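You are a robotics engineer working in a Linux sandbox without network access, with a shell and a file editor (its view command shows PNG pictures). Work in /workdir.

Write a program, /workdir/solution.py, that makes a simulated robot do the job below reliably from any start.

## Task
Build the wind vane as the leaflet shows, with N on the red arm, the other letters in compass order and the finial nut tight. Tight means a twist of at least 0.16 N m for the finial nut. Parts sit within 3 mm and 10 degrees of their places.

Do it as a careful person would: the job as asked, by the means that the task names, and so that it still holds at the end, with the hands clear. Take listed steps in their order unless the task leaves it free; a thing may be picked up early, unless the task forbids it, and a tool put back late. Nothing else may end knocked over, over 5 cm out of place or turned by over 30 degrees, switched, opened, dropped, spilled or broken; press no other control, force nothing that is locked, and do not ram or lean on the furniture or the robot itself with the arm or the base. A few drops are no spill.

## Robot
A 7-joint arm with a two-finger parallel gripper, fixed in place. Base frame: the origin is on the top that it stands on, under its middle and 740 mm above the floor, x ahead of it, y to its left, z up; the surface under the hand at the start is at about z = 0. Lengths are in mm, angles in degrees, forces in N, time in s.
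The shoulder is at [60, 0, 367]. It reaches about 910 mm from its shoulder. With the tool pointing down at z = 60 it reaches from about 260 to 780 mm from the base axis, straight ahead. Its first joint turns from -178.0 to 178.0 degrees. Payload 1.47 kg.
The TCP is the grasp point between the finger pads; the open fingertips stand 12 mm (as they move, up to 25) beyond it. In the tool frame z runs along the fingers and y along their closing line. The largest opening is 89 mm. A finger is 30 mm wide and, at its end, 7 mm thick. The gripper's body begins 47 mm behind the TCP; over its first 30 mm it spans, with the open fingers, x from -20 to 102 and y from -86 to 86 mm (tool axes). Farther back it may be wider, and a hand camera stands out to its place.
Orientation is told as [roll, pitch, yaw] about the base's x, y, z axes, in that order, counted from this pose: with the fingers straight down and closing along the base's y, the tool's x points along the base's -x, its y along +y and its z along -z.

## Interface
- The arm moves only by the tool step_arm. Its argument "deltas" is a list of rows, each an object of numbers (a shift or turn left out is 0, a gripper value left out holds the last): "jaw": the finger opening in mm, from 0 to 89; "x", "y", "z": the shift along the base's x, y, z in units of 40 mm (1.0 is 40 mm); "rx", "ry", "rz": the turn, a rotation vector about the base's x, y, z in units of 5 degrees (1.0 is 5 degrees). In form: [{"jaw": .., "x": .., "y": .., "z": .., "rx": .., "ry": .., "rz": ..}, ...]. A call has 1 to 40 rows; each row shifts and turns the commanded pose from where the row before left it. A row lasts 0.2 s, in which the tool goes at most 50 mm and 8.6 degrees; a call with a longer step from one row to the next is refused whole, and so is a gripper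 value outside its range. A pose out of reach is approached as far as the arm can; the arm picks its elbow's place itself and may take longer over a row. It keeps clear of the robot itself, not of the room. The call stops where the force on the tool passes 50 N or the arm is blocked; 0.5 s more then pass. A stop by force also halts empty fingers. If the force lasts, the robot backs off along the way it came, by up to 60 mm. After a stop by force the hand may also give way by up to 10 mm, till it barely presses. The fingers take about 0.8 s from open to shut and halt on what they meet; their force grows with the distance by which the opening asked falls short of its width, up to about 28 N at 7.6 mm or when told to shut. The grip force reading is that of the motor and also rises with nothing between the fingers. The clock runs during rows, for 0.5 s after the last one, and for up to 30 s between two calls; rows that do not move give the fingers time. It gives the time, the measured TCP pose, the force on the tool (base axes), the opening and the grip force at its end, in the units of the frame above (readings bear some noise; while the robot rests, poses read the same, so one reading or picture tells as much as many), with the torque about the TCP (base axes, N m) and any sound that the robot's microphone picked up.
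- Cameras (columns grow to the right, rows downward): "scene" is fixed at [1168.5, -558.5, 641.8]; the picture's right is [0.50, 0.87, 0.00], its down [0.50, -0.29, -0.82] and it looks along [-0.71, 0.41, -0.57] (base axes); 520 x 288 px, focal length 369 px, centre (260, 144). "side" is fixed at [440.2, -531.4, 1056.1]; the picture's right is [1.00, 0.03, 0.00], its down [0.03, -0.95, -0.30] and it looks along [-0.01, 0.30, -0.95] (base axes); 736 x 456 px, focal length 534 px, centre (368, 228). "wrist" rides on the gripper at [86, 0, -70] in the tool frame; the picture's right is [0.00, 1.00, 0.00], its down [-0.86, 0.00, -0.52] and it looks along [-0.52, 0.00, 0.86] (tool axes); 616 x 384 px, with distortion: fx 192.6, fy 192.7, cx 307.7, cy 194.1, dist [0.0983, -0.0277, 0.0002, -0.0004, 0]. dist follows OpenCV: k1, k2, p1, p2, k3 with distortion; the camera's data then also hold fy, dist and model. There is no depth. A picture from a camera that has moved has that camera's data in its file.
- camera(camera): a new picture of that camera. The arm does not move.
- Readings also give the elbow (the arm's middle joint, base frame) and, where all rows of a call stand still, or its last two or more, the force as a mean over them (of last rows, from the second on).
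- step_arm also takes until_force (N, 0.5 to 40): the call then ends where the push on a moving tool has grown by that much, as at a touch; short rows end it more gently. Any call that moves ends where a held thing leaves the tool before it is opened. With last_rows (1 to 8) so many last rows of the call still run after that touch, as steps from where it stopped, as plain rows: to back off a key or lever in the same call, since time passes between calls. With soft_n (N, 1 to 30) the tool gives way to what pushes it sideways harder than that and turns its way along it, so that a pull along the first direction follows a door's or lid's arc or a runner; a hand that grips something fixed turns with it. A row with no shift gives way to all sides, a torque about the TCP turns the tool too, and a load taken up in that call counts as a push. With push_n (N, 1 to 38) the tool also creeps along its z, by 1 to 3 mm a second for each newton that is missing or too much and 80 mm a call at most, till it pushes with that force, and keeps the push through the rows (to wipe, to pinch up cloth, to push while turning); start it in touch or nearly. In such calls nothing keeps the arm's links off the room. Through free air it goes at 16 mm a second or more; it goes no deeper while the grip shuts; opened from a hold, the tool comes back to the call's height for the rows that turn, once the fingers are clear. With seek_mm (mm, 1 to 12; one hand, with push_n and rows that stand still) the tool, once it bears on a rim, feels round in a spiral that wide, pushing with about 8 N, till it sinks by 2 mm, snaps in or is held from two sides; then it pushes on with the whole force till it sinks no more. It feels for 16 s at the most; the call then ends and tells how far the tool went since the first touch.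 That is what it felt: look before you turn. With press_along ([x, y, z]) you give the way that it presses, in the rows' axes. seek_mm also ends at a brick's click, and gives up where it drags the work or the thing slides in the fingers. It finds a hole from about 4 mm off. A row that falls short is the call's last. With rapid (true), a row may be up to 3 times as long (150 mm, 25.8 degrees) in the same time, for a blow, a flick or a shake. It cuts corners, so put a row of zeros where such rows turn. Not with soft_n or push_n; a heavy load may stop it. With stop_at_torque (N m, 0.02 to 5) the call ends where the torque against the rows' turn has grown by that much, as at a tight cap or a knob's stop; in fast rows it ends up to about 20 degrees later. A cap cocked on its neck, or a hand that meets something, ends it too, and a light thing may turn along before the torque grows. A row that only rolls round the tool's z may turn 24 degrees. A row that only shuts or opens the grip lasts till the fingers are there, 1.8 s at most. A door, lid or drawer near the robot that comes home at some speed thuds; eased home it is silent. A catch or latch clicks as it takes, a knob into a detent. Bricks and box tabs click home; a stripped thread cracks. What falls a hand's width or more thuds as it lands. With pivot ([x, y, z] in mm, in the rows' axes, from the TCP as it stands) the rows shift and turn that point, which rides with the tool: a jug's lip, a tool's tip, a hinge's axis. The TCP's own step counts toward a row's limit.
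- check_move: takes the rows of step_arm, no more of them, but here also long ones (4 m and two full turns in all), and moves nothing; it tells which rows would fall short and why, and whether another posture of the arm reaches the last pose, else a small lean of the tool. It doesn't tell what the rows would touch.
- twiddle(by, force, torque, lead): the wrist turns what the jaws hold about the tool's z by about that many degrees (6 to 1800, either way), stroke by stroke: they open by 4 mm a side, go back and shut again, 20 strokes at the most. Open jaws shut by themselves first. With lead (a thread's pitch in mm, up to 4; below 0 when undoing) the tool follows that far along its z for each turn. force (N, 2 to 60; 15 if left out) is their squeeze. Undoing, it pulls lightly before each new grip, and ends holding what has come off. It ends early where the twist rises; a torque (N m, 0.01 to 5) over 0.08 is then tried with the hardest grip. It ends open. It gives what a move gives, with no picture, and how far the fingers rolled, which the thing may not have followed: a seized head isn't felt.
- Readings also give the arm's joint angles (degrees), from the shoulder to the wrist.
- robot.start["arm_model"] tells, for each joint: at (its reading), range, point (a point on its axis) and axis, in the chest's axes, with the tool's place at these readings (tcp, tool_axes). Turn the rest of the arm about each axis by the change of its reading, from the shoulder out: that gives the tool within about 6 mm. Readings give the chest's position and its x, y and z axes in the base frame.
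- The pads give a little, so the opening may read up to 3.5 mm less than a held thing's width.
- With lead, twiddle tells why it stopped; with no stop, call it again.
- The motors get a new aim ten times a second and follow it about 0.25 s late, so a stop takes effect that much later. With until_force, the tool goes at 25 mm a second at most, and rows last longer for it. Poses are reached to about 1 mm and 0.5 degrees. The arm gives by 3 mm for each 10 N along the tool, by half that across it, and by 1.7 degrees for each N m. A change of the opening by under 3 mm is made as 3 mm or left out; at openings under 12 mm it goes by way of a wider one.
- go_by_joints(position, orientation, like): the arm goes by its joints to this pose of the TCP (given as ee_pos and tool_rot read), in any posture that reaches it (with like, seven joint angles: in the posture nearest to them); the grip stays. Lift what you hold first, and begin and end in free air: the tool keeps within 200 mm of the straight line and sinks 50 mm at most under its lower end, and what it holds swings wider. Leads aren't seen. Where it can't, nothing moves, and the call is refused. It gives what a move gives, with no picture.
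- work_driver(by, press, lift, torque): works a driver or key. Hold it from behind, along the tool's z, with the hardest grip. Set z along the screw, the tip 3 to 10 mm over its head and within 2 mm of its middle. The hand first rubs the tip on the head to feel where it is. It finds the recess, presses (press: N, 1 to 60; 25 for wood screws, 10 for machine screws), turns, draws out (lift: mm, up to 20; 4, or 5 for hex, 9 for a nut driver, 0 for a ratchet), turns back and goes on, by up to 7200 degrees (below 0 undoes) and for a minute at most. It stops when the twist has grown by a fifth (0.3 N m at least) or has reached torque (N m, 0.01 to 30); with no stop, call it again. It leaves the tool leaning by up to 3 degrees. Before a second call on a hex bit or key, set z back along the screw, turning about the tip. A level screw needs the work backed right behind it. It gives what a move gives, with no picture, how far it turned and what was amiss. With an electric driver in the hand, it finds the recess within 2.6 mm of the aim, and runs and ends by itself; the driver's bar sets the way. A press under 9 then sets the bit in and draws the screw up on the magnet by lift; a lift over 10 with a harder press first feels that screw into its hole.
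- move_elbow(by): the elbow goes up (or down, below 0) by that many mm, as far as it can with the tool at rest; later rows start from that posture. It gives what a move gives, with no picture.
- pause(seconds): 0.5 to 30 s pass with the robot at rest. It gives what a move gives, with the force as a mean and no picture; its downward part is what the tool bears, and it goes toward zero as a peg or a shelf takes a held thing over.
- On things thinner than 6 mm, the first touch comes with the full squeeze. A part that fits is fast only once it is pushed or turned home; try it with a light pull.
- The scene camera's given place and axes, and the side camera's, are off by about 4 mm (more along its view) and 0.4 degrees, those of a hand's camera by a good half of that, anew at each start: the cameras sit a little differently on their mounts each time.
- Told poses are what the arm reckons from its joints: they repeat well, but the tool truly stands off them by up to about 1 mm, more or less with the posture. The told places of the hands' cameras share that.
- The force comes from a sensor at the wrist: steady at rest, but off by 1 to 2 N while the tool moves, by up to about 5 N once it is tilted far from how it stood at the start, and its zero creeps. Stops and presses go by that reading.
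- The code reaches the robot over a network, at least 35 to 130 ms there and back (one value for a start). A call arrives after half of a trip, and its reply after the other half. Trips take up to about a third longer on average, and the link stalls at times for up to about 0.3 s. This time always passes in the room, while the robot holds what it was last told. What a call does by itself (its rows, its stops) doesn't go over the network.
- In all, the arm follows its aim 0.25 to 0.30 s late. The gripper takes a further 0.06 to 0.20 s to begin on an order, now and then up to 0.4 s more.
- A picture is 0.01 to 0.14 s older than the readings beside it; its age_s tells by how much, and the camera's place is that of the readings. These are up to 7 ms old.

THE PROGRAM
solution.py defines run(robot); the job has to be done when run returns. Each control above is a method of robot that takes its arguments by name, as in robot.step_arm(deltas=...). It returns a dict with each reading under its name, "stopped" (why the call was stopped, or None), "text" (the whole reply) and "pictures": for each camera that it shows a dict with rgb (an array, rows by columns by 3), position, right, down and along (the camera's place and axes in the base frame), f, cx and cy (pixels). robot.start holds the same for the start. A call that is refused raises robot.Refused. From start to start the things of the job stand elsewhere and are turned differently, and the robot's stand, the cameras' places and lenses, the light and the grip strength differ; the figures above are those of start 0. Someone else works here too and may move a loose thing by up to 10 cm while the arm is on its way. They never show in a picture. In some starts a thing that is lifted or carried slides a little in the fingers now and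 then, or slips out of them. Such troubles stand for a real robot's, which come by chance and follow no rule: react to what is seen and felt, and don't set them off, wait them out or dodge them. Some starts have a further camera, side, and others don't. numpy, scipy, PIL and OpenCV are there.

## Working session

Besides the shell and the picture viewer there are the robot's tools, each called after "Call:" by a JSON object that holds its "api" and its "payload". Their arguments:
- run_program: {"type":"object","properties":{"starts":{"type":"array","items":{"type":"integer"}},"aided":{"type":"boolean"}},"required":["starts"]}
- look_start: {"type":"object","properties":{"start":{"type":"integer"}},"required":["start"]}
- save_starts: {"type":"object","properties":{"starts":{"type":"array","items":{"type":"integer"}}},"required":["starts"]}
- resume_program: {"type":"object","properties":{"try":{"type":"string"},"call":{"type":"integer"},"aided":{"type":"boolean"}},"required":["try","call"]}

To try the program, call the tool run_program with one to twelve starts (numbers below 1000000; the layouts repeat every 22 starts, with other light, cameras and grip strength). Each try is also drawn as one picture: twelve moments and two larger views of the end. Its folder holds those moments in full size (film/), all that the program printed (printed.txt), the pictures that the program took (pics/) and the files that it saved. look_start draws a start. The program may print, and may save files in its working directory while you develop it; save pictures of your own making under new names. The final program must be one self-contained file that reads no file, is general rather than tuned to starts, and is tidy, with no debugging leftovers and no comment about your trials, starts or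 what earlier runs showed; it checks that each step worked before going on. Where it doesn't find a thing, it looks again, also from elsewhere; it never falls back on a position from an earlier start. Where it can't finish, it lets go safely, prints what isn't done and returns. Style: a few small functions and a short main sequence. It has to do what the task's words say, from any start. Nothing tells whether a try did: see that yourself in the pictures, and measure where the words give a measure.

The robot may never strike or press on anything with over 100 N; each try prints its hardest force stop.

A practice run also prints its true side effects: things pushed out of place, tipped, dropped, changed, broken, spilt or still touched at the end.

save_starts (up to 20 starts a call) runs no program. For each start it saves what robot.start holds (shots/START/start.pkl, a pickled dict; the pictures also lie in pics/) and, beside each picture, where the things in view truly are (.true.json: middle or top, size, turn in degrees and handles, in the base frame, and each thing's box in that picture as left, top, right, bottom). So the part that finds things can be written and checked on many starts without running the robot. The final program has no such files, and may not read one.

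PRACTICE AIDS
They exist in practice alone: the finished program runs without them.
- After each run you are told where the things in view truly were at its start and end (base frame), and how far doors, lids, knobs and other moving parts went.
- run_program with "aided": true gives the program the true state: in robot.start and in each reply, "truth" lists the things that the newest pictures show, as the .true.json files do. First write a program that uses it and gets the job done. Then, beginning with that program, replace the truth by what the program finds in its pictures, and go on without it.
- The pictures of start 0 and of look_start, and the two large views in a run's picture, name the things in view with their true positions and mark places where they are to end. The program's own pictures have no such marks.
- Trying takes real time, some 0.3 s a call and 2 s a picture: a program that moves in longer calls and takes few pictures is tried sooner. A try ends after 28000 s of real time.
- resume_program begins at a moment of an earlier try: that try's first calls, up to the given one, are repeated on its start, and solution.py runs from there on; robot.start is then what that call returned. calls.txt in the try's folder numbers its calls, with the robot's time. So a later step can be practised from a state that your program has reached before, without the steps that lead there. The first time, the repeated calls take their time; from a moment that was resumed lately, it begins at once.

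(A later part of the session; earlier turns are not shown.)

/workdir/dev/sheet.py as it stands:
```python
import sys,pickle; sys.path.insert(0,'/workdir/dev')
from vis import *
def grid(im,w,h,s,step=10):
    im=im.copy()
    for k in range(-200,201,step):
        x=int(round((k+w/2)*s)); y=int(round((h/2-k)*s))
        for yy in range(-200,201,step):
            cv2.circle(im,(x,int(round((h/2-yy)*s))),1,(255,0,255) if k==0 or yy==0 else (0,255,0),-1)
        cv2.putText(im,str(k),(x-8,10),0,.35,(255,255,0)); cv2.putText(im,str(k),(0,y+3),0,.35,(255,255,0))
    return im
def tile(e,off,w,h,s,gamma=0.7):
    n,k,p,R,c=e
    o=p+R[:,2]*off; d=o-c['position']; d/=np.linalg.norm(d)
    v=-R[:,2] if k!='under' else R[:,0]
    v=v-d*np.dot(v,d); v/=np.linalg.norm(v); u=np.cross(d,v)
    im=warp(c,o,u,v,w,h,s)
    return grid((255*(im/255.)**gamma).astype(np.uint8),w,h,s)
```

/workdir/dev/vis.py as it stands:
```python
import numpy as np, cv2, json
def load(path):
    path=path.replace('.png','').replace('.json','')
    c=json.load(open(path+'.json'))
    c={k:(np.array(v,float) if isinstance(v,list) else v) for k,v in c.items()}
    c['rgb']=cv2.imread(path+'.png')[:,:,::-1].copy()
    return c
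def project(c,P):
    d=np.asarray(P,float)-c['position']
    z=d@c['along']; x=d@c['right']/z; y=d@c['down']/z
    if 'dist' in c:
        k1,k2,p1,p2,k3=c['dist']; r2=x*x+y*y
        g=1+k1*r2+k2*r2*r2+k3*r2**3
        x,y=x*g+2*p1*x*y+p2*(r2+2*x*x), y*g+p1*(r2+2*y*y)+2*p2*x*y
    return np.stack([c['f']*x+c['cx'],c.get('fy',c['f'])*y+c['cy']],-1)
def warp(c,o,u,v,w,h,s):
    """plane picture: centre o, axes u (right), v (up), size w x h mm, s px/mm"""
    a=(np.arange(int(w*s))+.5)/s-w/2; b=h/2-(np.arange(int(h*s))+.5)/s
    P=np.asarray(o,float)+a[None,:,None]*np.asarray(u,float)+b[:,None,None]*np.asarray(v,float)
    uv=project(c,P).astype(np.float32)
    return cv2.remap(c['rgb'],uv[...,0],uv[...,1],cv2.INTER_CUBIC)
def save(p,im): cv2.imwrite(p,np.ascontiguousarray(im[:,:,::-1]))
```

Call:
{"api": "run_program", "payload": {"starts": [23], "aided": true}}

```text
start 23: the program ran to its end; ended at 411 s after 267 calls; force stops 0; side effects: none; picture: runs/009_start23/film.png
truly, at the start (base frame, mm): north letter middle [690.0, -62.0, 27.0], turned -101.0 degrees; east letter middle [568.0, -313.0, 27.0], turned -72.0 degrees; south letter middle [627.0, -71.0, 27.0], turned 129.0 degrees; west letter middle [681.0, 4.0, 27.0], turned -71.0 degrees; ball bearing middle [683.0, -153.0, 5.0], turned -101.0 degrees; cup hub middle [814.0, -30.0, 11.0], turned -111.0 degrees; wind scoop middle [91.0, -219.0, 9.0], turned -30.0 degrees; wind scoop middle [282.0, -76.0, 9.0], turned 78.0 degrees; wind scoop middle [152.0, -312.0, 9.0], turned 19.0 degrees; hub cover middle [305.0, -311.0, 15.0], turned -92.0 degrees; fish vane middle [294.0, 24.0, 25.0], turned -177.0 degrees; finial nut middle [159.0, -244.0, 14.0], turned -176.0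 degrees; cup board middle [205.0, -115.0, 10.0], turned -180.0 degrees; compass cross middle [450.0, -135.0, 73.0], turned -180.0 degrees; leaflet middle [478.0, -471.0, 133.0], turned -175.0 degrees
truly, at the end (base frame, mm): north letter middle [691.0, -63.0, 27.0], turned -101.0 degrees; east letter middle [569.0, -312.0, 27.0], turned -72.0 degrees; south letter middle [627.0, -71.0, 27.0], turned 129.0 degrees; west letter middle [680.0, 4.0, 27.0], turned -71.0 degrees; ball bearing middle [683.0, -153.0, 5.0], turned -101.0 degrees; cup hub middle [814.0, -30.0, 11.0], turned -111.0 degrees; wind scoop middle [91.0, -219.0, 9.0], turned -30.0 degrees; wind scoop middle [282.0, -76.0, 9.0], turned 78.0 degrees; wind scoop middle [152.0, -311.0, 9.0], turned 19.0 degrees; hub cover middle [305.0, -311.0, 15.0], turned -92.0 degrees; fish vane middle [294.0, 24.0, 25.0], turned -177.0 degrees; finial nut middle [160.0, -243.0, 14.0], turned -176.0 degrees; vane rest middle [460.0, 33.0, 12.0], turned -177.0 degrees; compass cross middle [450.0, -135.0, 73.0], turned -180.0 degrees
 [ 1.4 -0.2 -1.8  0.2  0.9 -0.2 -0.4] [-0.3 -0.4  0. ] 1.6 None
E 5.1 26.3 [567.7, -311.9, 72.9] [0.1, -0.4, -0.1]
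[7.0, -43.7, 9.9, 110.8, 28.5, 34.8, -36.1] [110.0, -190.0]
STOP stopped in row 4: the force on the tool changed by as much as was asked; the commanded pose now lies on the row's line, as far along as the tool got
hop 32.0 [-1.1 -0.1  1.1  0.1  0.  -0.   0.2] [-0.6  0.5  0.1] 1.4 None
hop 32.0 [-0.   0.  -0.   0.1  0.1 -0.   0. ] [-0.5  0.2 -0.6] 1.4 None
hop 30.0 [-5.1  0.1  5.  -0.1  0.1  0.   0.1] [ 0.2  0.1 -0.2] 1.3 None
hop 30.0 [-0.5 -0.   0.6  0.1 -0.1 -0.   0.3] [-0.4 -0.   0. ] 2.2 None
hop 48.0 [ 1.4  0.  -1.5  0.1  0.1 -0.2 -0. ] [ 0.1 -0.1 -0.7] 1.8 None
hop 48.0 [-2.8  0.   2.7  0.1  0.5 -0.2 -0.3] [ 0.1 -0.3 -0.5] 1.8 None
hop 41.0 [-0.4  0.4  0.3 -0.6  0.   0.5 -0.1] [ 1.  -0.3  0.2] 1.8 None
hop 41.0 [ 2.3  0.1 -2.4 -0.2  0.2  0.1 -0.2] [0.5 0.2 0.3] 2.3 None
hop 47.0 [ 9.4 -0.1 -9.2 -0.1 -0.2  0.2 -0.2] [-0.6  0.2  0.2] 1.9 None
hop 47.0 [ 3.2 -0.1 -3.   0.1 -0.4 -0.   0.3] [-0.2  0.6 -0.4] 1.7 None
hop 47.0 [ 0.9 -0.  -1.   0.  -0.4  0.1  0. ] [-0.6  0.3 -0.3] 1.7 None
hop 47.0 [ 2.3  0.1 -2.  -0.  -0.9  0.6  0.6] [-0.5  0.7 -0.5] 1.9 None
hop 47.0 [ 3.3  0.4 -2.6 -0.1 -1.3  0.6  1.1] [-0.8  0.6  0.1] 1.8 None
hop 49.0 [ 1.5  0.2 -1.4 -0.4 -2.5  0.1  2.2] [-0.6 -0.8 -1.3] 1.7 None
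hop 49.0 [-5.1  0.1  4.8  0.   1.3 -0.3 -0.7] [-0.2  0.2 -0.5] 1.8 None
hop 49.0 [-8.4 -0.1  8.2  0.3  0.8 -0.3 -0.6] [-0.3  0.7 -0.3] 1.9 None
hop 48.0 [-0.5 -0.   0.5  0.1 -0.  -0.3  0. ] [ 0.7  0.5 -0. ] 1.7 None
hop 43.0 [ 1.   0.2 -1.  -0.1 -0.2  0.1  0.3] [ 0.4 -0.2 -0.4] 1.6 None
hop 43.0 [ 0.6  0.  -0.5  0.1 -0.4 -0.2  0.4] [ 0.5 -0.3 -0.3] 1.6 None
hop 43.0 [ 0.5  0.  -0.3  0.1 -0.4 -0.1  0.5] [ 0.1 -0.2 -0.1] 1.6 None
hop 43.0 [ 0.7  0.5 -0.7 -0.1 -0.5  0.1  0.6] [ 0.  -0.3 -0.8] 1.7 None
hop 43.0 [ 0.2  0.1 -0.2  0.1 -0.1 -0.2  0. ] [ 0.  -0.8 -0.3] 1.6 None
hop refused [-35. -41.  11. 150.   7.  70. 106.] it found no way there; nothing moved
hop 38.0 [-1.   0.3  0.7 -0.2  0.6  0.  -0.8] [ 0.2 -0.6 -0.3] 2.3 None
hop 31.0 [ 0.2  0.3 -0.  -0.1 -0.2 -0.1  0.2] [ 0.7 -0.3 -0.4] 1.4 None
hop 31.0 [ 1.2 -0.1 -1.   0.1 -0.7 -0.2  0.4] [ 0.2 -0.4 -0.2] 1.4 None
hop 36.0 [-0.8  0.   0.7  0.   0.2 -0.  -0.3] [ 0.3 -0.3  0.2] 1.5 None
hop 36.0 [-1.6 -0.1  1.5  0.1  0.7  0.  -0.5] [-0.4 -0.1 -0.3] 1.5 None
hop 36.0 [-1.4  0.1  1.3  0.1  0.6 -0.1 -0.6] [ 0.1 -0.3 -1. ] 1.4 None
hop 22.0 [-1.7  0.1  1.6 -0.   0.4  0.1 -0.5] [-0.3  0.2  0.2] 2.0 None
```

```bash
cd /workdir; grep refused runs/009_start23/printed.txt; python3 -c "
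import sys; sys.path.insert(0,'dev')
from sheet import *
log=pickle.load(open('runs/009_start23/log.pkl','rb'))
g=lambda n:[e for e in log if e[0]==n and e[1] in('side','under')]
es=g('scoop2')
def t2(e):
    n,k,p,R,c=e
    return tile((n,k,p+R[:,0]*-35,R,c),22,100,50,6.4)
r1=np.hstack([t2(es[i]) for i in (0,4,5)])
r2=np.hstack([tile(g(n)[0],48,60,70,8) for n in 'WNE']+[tile(g('nut')[2],20,60,70,8)])
r3=np.hstack([tile(g('nut')[5],30,60,50,8),tile(g('N')[5],73,60,50,8),tile(g('N')[2],60,60,50,8),tile(g('nut')[1],20,60,50,8)])
save('dev/m.png',np.vstack([r1,r2,r3]))
es=[e[4]['rgb'] for e in log if e[0] in('cross','misc')]
es=[(255*(e/255.)**.7).astype(np.uint8) for e in es]
save('dev/m2.png',np.vstack([np.hstack(es[i*3:i*3+3]) for i in range(4)]))
"
```

```text
hop refused [-66. -43.  -1. 152.  -1.  71. -37.] it found no way there; nothing moved
hop refused [-35. -41.  11. 150.   7.  70. 106.] it found no way there; nothing moved
```

View /workdir/dev/m.png

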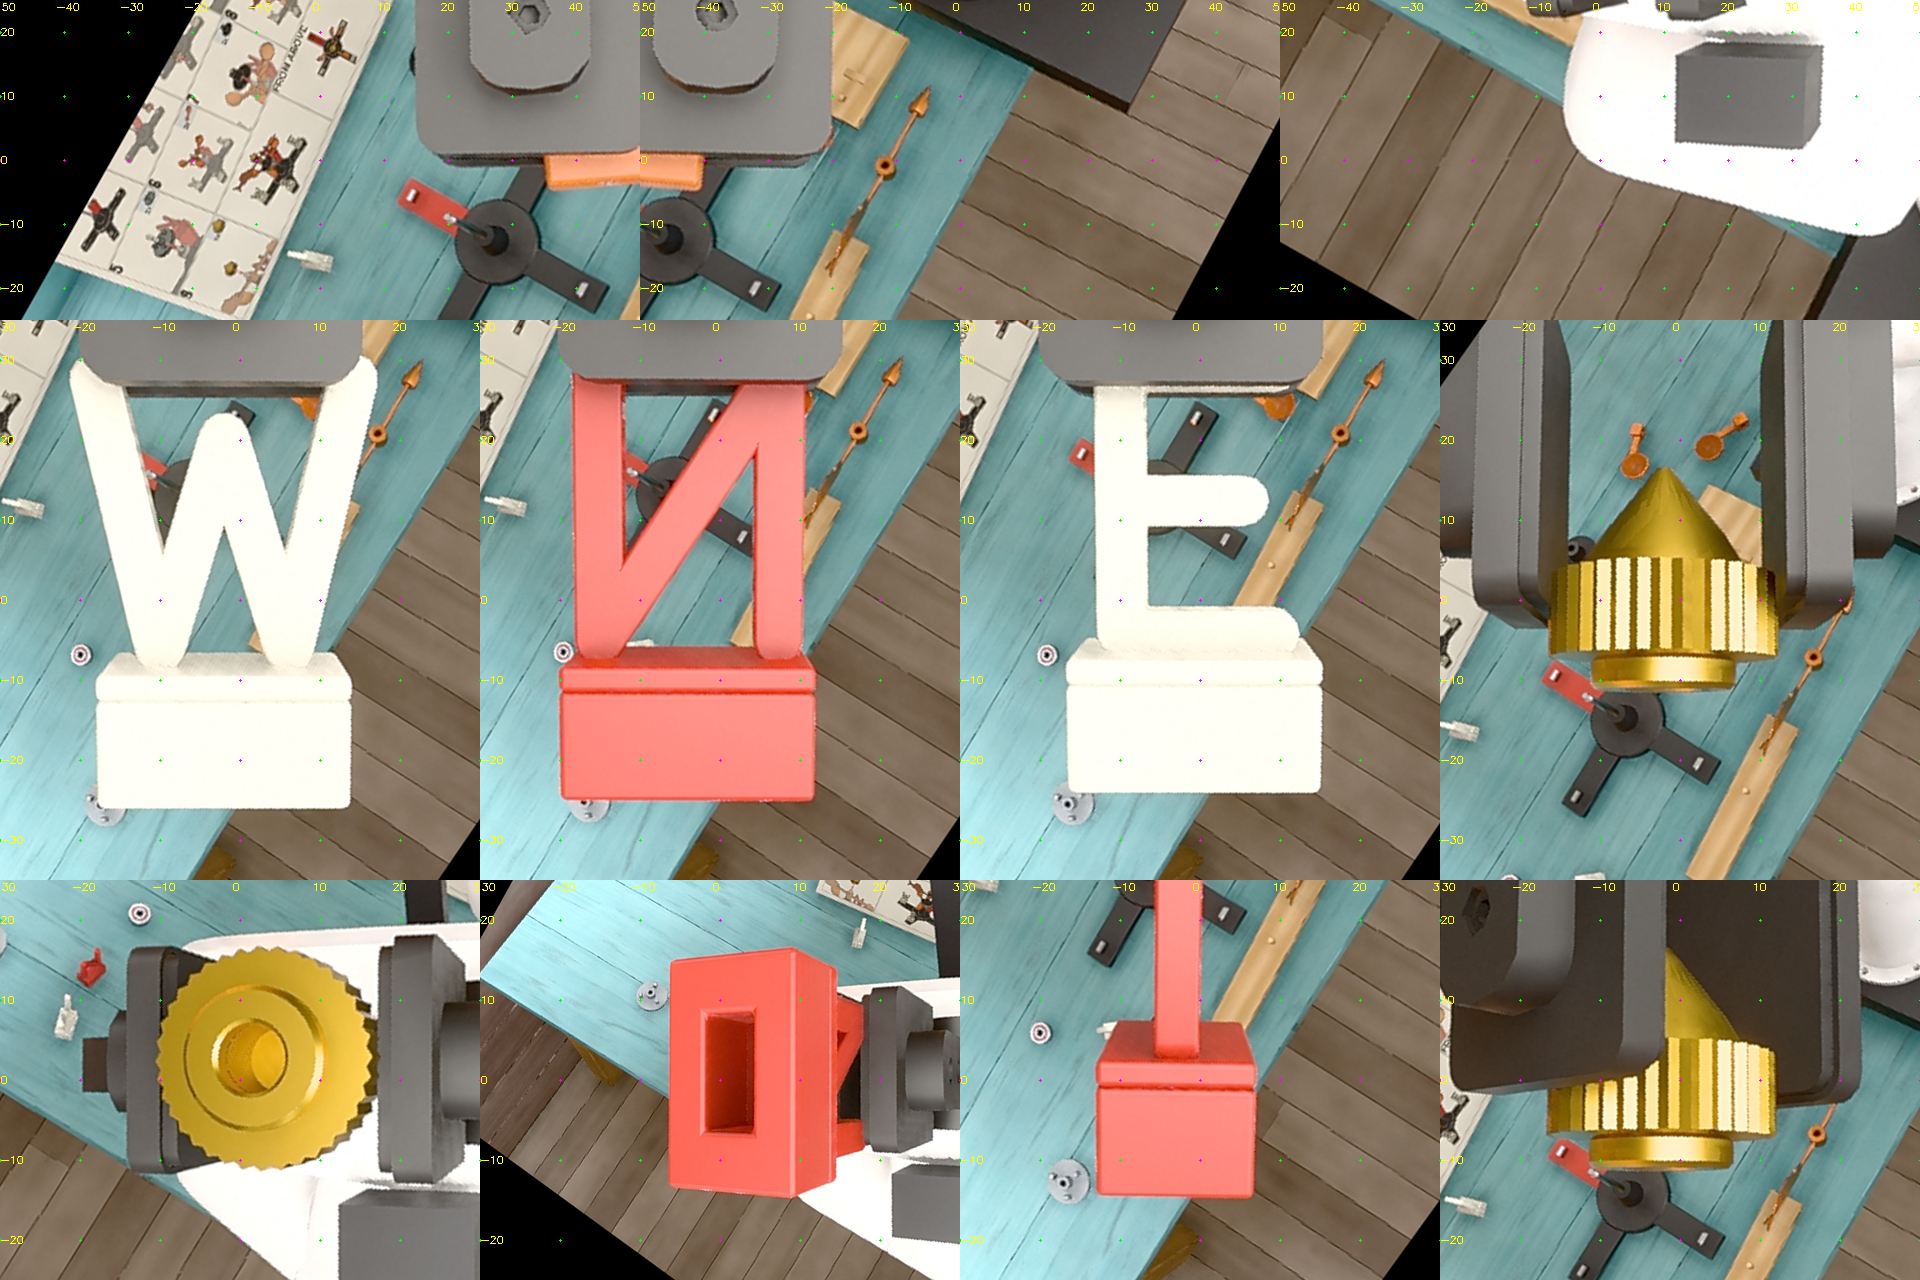

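View /workdir/dev/m2.png

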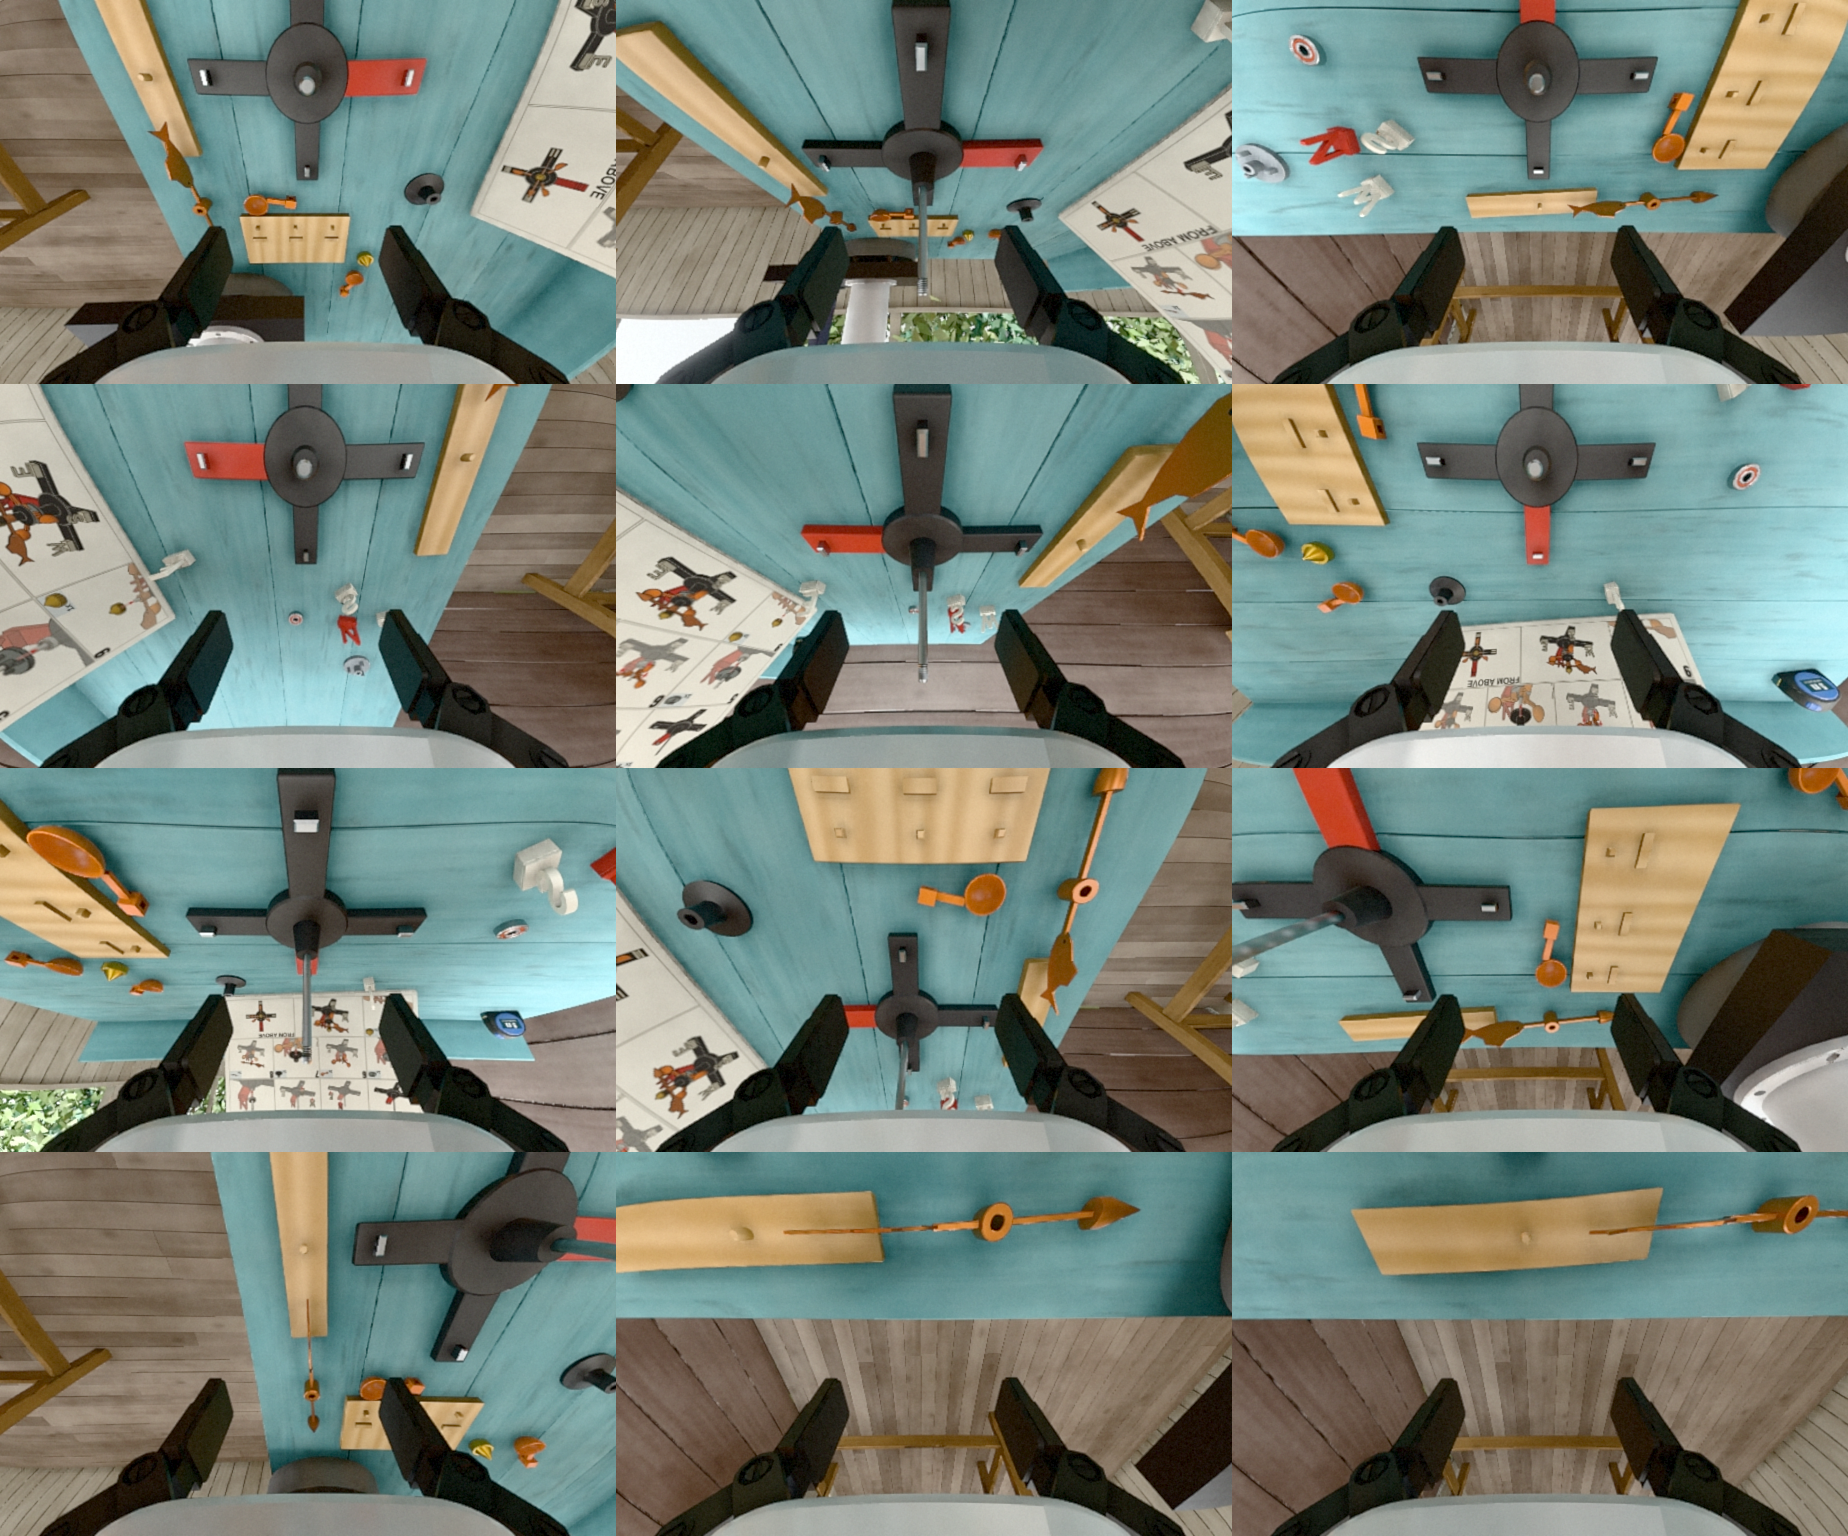

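```bash
cd /workdir
mkdir -p src; cat > src/00_head.py <<'EOF'
"""Builds the wind vane of the leaflet.

Every thing on the bench has a model made of convex pieces, which is fitted to the hand
camera's pictures. Grasps and paths are planned against these models. Each part is looked at,
picked, looked at in the hand, felt onto its seat and looked at again. Lengths are in mm,
angles in degrees; a pose is a 4 x 4 matrix in the base frame.
"""
from functools import cache, cached_property
from itertools import product

import cv2
import numpy as np
from scipy.spatial import ConvexHull, cKDTree
from scipy.spatial.transform import Rotation

X, Y, Z = np.eye(3)


class Trouble(Exception):
    """A step did not work out."""


# ---------------------------------------------------------------- poses

def unit(v):
    return v / (np.linalg.norm(v, axis=-1, keepdims=True) + 1e-12)


def spin(axis, degrees):
    """Rotation matrices about the x, y or z axis (0, 1, 2)."""
    angle = np.radians(degrees)
    i, j = (axis + 1) % 3, (axis + 2) % 3
    R = np.zeros(np.shape(angle) + (3, 3))
    R[..., axis, axis] = 1
    R[..., i, i] = R[..., j, j] = np.cos(angle)
    R[..., j, i], R[..., i, j] = np.sin(angle), -np.sin(angle)
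    return R


def pose(at=(0, 0, 0), R=np.eye(3)):
    T = np.eye(4)
    T[:3, :3], T[:3, 3] = R, at
    return T


def shifted(T, by):
    return pose(T[:3, 3] + by, T[:3, :3])


def inverse(T):
    return pose(-T[:3, 3] @ T[:3, :3], T[:3, :3].T)


def apply(T, points):
    return points @ T[..., :3, :3].swapaxes(-1, -2) + T[..., None, :3, 3]


def turn_matrix(vector):
    return Rotation.from_rotvec(vector, degrees=True).as_matrix()


def turn_between(A, B):
    """The rotation vector, in base axes, that turns pose A into pose B."""
    return Rotation.from_matrix(B[..., :3, :3] @ A[..., :3, :3].swapaxes(-1, -2)).as_rotvec(degrees=True)


def gap(A, B):
    """Distance and angle between two poses."""
    return np.linalg.norm(A[:3, 3] - B[:3, 3]), np.linalg.norm(turn_between(A, B))


def heading(v):
    return np.degrees(np.arctan2(v[1], v[0]))


def between(A, B, step, turn):
    """Evenly spaced poses from A (left out) to B."""
    count = int(np.ceil(max(*np.divide(gap(A, B), (step, turn)), 1)))
    shift, vector = B[:3, 3] - A[:3, 3], turn_between(A, B)
    return [pose(A[:3, 3] + t * shift, turn_matrix(t * vector) @ A[:3, :3])
            for t in np.arange(1, count + 1) / count]


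EOF
cat > src/10_shapes.py <<'EOF'
# ---------------------------------------------------------------- models of the things

def box(x, y, z):
    return np.array(list(product(x, y, z)), float)


def lathe(*rings, sides=32):
    """A round solid about z from (radius, height) rings."""
    angles = np.arange(sides) * 2 * np.pi / sides
    return np.array([(r * np.cos(a), r * np.sin(a), z) for r, z in rings for a in angles])


def plate(outline, thickness):
    """A flat piece with its outline in x and z."""
    return np.array([(x, y * thickness / 2, z) for x, z in outline for y in (-1, 1)])


def strokes(*lines):
    """The pen strokes of a letter, with its foot."""
    nib = lathe((3, 0), sides=10)[:, :2]
    return [box((-15, 15), (-9, 9), (0, 16))] + [
        plate(np.vstack([nib + a, nib + b]), 5.5) for line in lines for a, b in zip(line, line[1:])]


def skin(piece, spacing):
    """Points all over the surface of a convex piece."""
    points = []
    for corners in piece[ConvexHull(piece, qhull_options='QJ').simplices]:
        sides = np.linalg.norm(np.roll(corners, 1, 0) - np.roll(corners, 2, 0), axis=1)
        a, b, c = corners[np.argsort(sides)]
        u, v = np.meshgrid(*[np.linspace(0, 1, int(1.5 * s / spacing) + 2) for s in (sides.max(), sides.min())])
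        points.append(a + u.reshape(-1, 1) * (b - a + v.reshape(-1, 1) * (c - b)))
    return thinned(np.vstack(points), spacing)


def thinned(points, spacing):
    return points[np.unique(np.round(points / spacing) @ [1, 1e3, 1e6], return_index=True)[1]]


PEG_RADIUS, TAB_RADIUS, ARM_TOP, MAST_FOOT, MAST_TOP = 18, 105, 14, 48, 146
PEG_ANGLES = (30, 150, 270)
TABS = {'N': (0, 1), 'E': (1, 0), 'S': (0, -1), 'W': (-1, 0)}
S_LINE = [(9.6 * np.cos(a), 7.8 + 7.8 * np.sin(a)) for a in np.radians(np.linspace(25, 245, 7))]
S_LINE = np.vstack([S_LINE, np.negative(S_LINE)[::-1]]) + (0, 34.5)
PEGS = [(box((-3, 3), (-3, 3), (8, 19)) + PEG_RADIUS * X) @ spin(2, a).T for a in PEG_ANGLES]
CUP = lathe((17.8, -10), (17.8, -8), *[(17.8 * np.cos(a), 17.8 * np.sin(a) - 8)
                                       for a in np.radians([15, 30, 45, 60, 75, 88])], sides=24)
PIECES = {
    'N': strokes([(-11, 18), (-11, 51), (11, 18), (11, 51)]),
    'E': strokes([(10, 51), (-9, 51), (-9, 19), (10, 19)], [(-9, 35), (6, 35)]),
    'S': strokes(S_LINE),
    'W': strokes([(-15.5, 51), (-7.8, 18), (0, 44.5), (7.8, 18), (15.5, 51)]),
    'bearing': [lathe((13, 0), (13, 10))],
    'hub': [lathe((27, 0), (27, 8)), lathe((8, 8), (8, 22)), *PEGS],
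    'scoop': [box((-7.5, 7.5), (-7.5, 7.5), (0, 14)), box((7, 42), (-2.5, 2.5), (4, 12)),
              CUP @ spin(0, -90).T + (52, 0, 19)],
    'cover': [lathe((27, 0), (27, 4), (11, 8)), lathe((9.6, 8), (9.6, 30))],
    'vane': [lathe((10, 0), (10, 22)), box((-42, 68), (-2, 2), (8, 14)),
             lathe((9, 68), (0.5, 101), sides=16) @ spin(1, 90).T + 11 * Z,
             plate([(-36, 12), (-45, 4.5), (-62, 2), (-75, 3), (-88, 7), (-104, 13), (-104, 20.5),
                    (-89, 27), (-60, 32), (-44, 25)], 2),
             plate([(-89, 27), (-85, 36), (-65, 41), (-60, 32)], 2),
             plate([(-104, 13), (-121, 3), (-114, 17), (-104, 20.5)], 2),
             plate([(-104, 13), (-114, 17), (-121, 31), (-104, 20.5)], 2)],
    'nut': [lathe((14, 4), (14, 16)), lathe((8.5, 0), (8.5, 4)), lathe((10, 16), (0.5, 28))],
    'cross': [box((-123, 123), (-16, 16), (0, ARM_TOP)), box((-16, 16), (-123, 123), (0, ARM_TOP)),
              lathe((42, 0), (42, 18)), lathe((15, 18), (11, MAST_FOOT)),
              lathe((4, MAST_FOOT), (4, MAST_TOP), sides=12),
              *[box((-6.5, 6.5), (-2.5, 2.5), (ARM_TOP, 24)) + np.multiply((*way, 0), TAB_RADIUS)
                for way in TABS.values()]],
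    'board': [box((-55, 55), (-90, 90), (0, 12))],
    'rest': [box((-100, 100), (-20, 20), (0, 12)), lathe((4, 12), (4, 24), sides=8)],
    'leaflet': [np.array([(x, y + back, z) for x in (-210, 210) for y, z in ((-96, 2), (90, 264))
                          for back in (0, 3)], float)],
}


EOF
cat > dev/ovl.py <<'EOF'
import sys,pickle; sys.path.insert(0,'/workdir/dev')
from vis import *
for f in ['00_head','10_shapes']: exec(open(f'/workdir/src/{f}.py').read())
def overlay(c,items,zoom=4,pad=15,gamma=.7,box_=None,size=None):
    uv=[project(c,apply(T,p)) for ps,T in items for p in ps]
    a=np.vstack(uv); lo=np.floor(a.min(0)-pad); hi=np.ceil(a.max(0)+pad)
    lo=np.maximum(lo,0); hi=np.minimum(hi,c['rgb'].shape[1::-1])
    if size: 
        zoom=min(size[0]/(hi[0]-lo[0]),size[1]/(hi[1]-lo[1]))
    else: size=tuple(((hi-lo)*zoom).astype(int))
    M=np.array([[zoom,0,-lo[0]*zoom],[0,zoom,-lo[1]*zoom]])
    im=cv2.warpAffine((255*(c['rgb']/255.)**gamma).astype(np.uint8),M,size,flags=cv2.INTER_CUBIC)
    for ps,T in items:
        for p in ps:
            P=apply(T,p); h=cv2.convexHull(project(c,P).astype(np.float32),returnPoints=False)[:,0]
            Q=np.vstack([np.linspace(P[i],P[j],8) for i,j in zip(h,np.roll(h,-1))])
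            cv2.polylines(im,[((project(c,Q)-lo)*zoom*16).astype(np.int32)],True,(255,0,255),1,cv2.LINE_AA,4)
    return im
EOF
python3 -c "
import sys; sys.path.insert(0,'dev')
from ovl import *
log=pickle.load(open('runs/009_start23/log.pkl','rb'))
es=[e[4] for e in log if e[0] in('cross','misc')]
T=pose((450,-135,0),spin(2,180))
t=[overlay(es[i],[(PIECES['cross'],T)],size=(900,640)) for i in (0,1,6,9)]
save('dev/m.png',np.vstack([np.hstack(t[:2]),np.hstack(t[2:])]))
"
```

```text
(no output)
```

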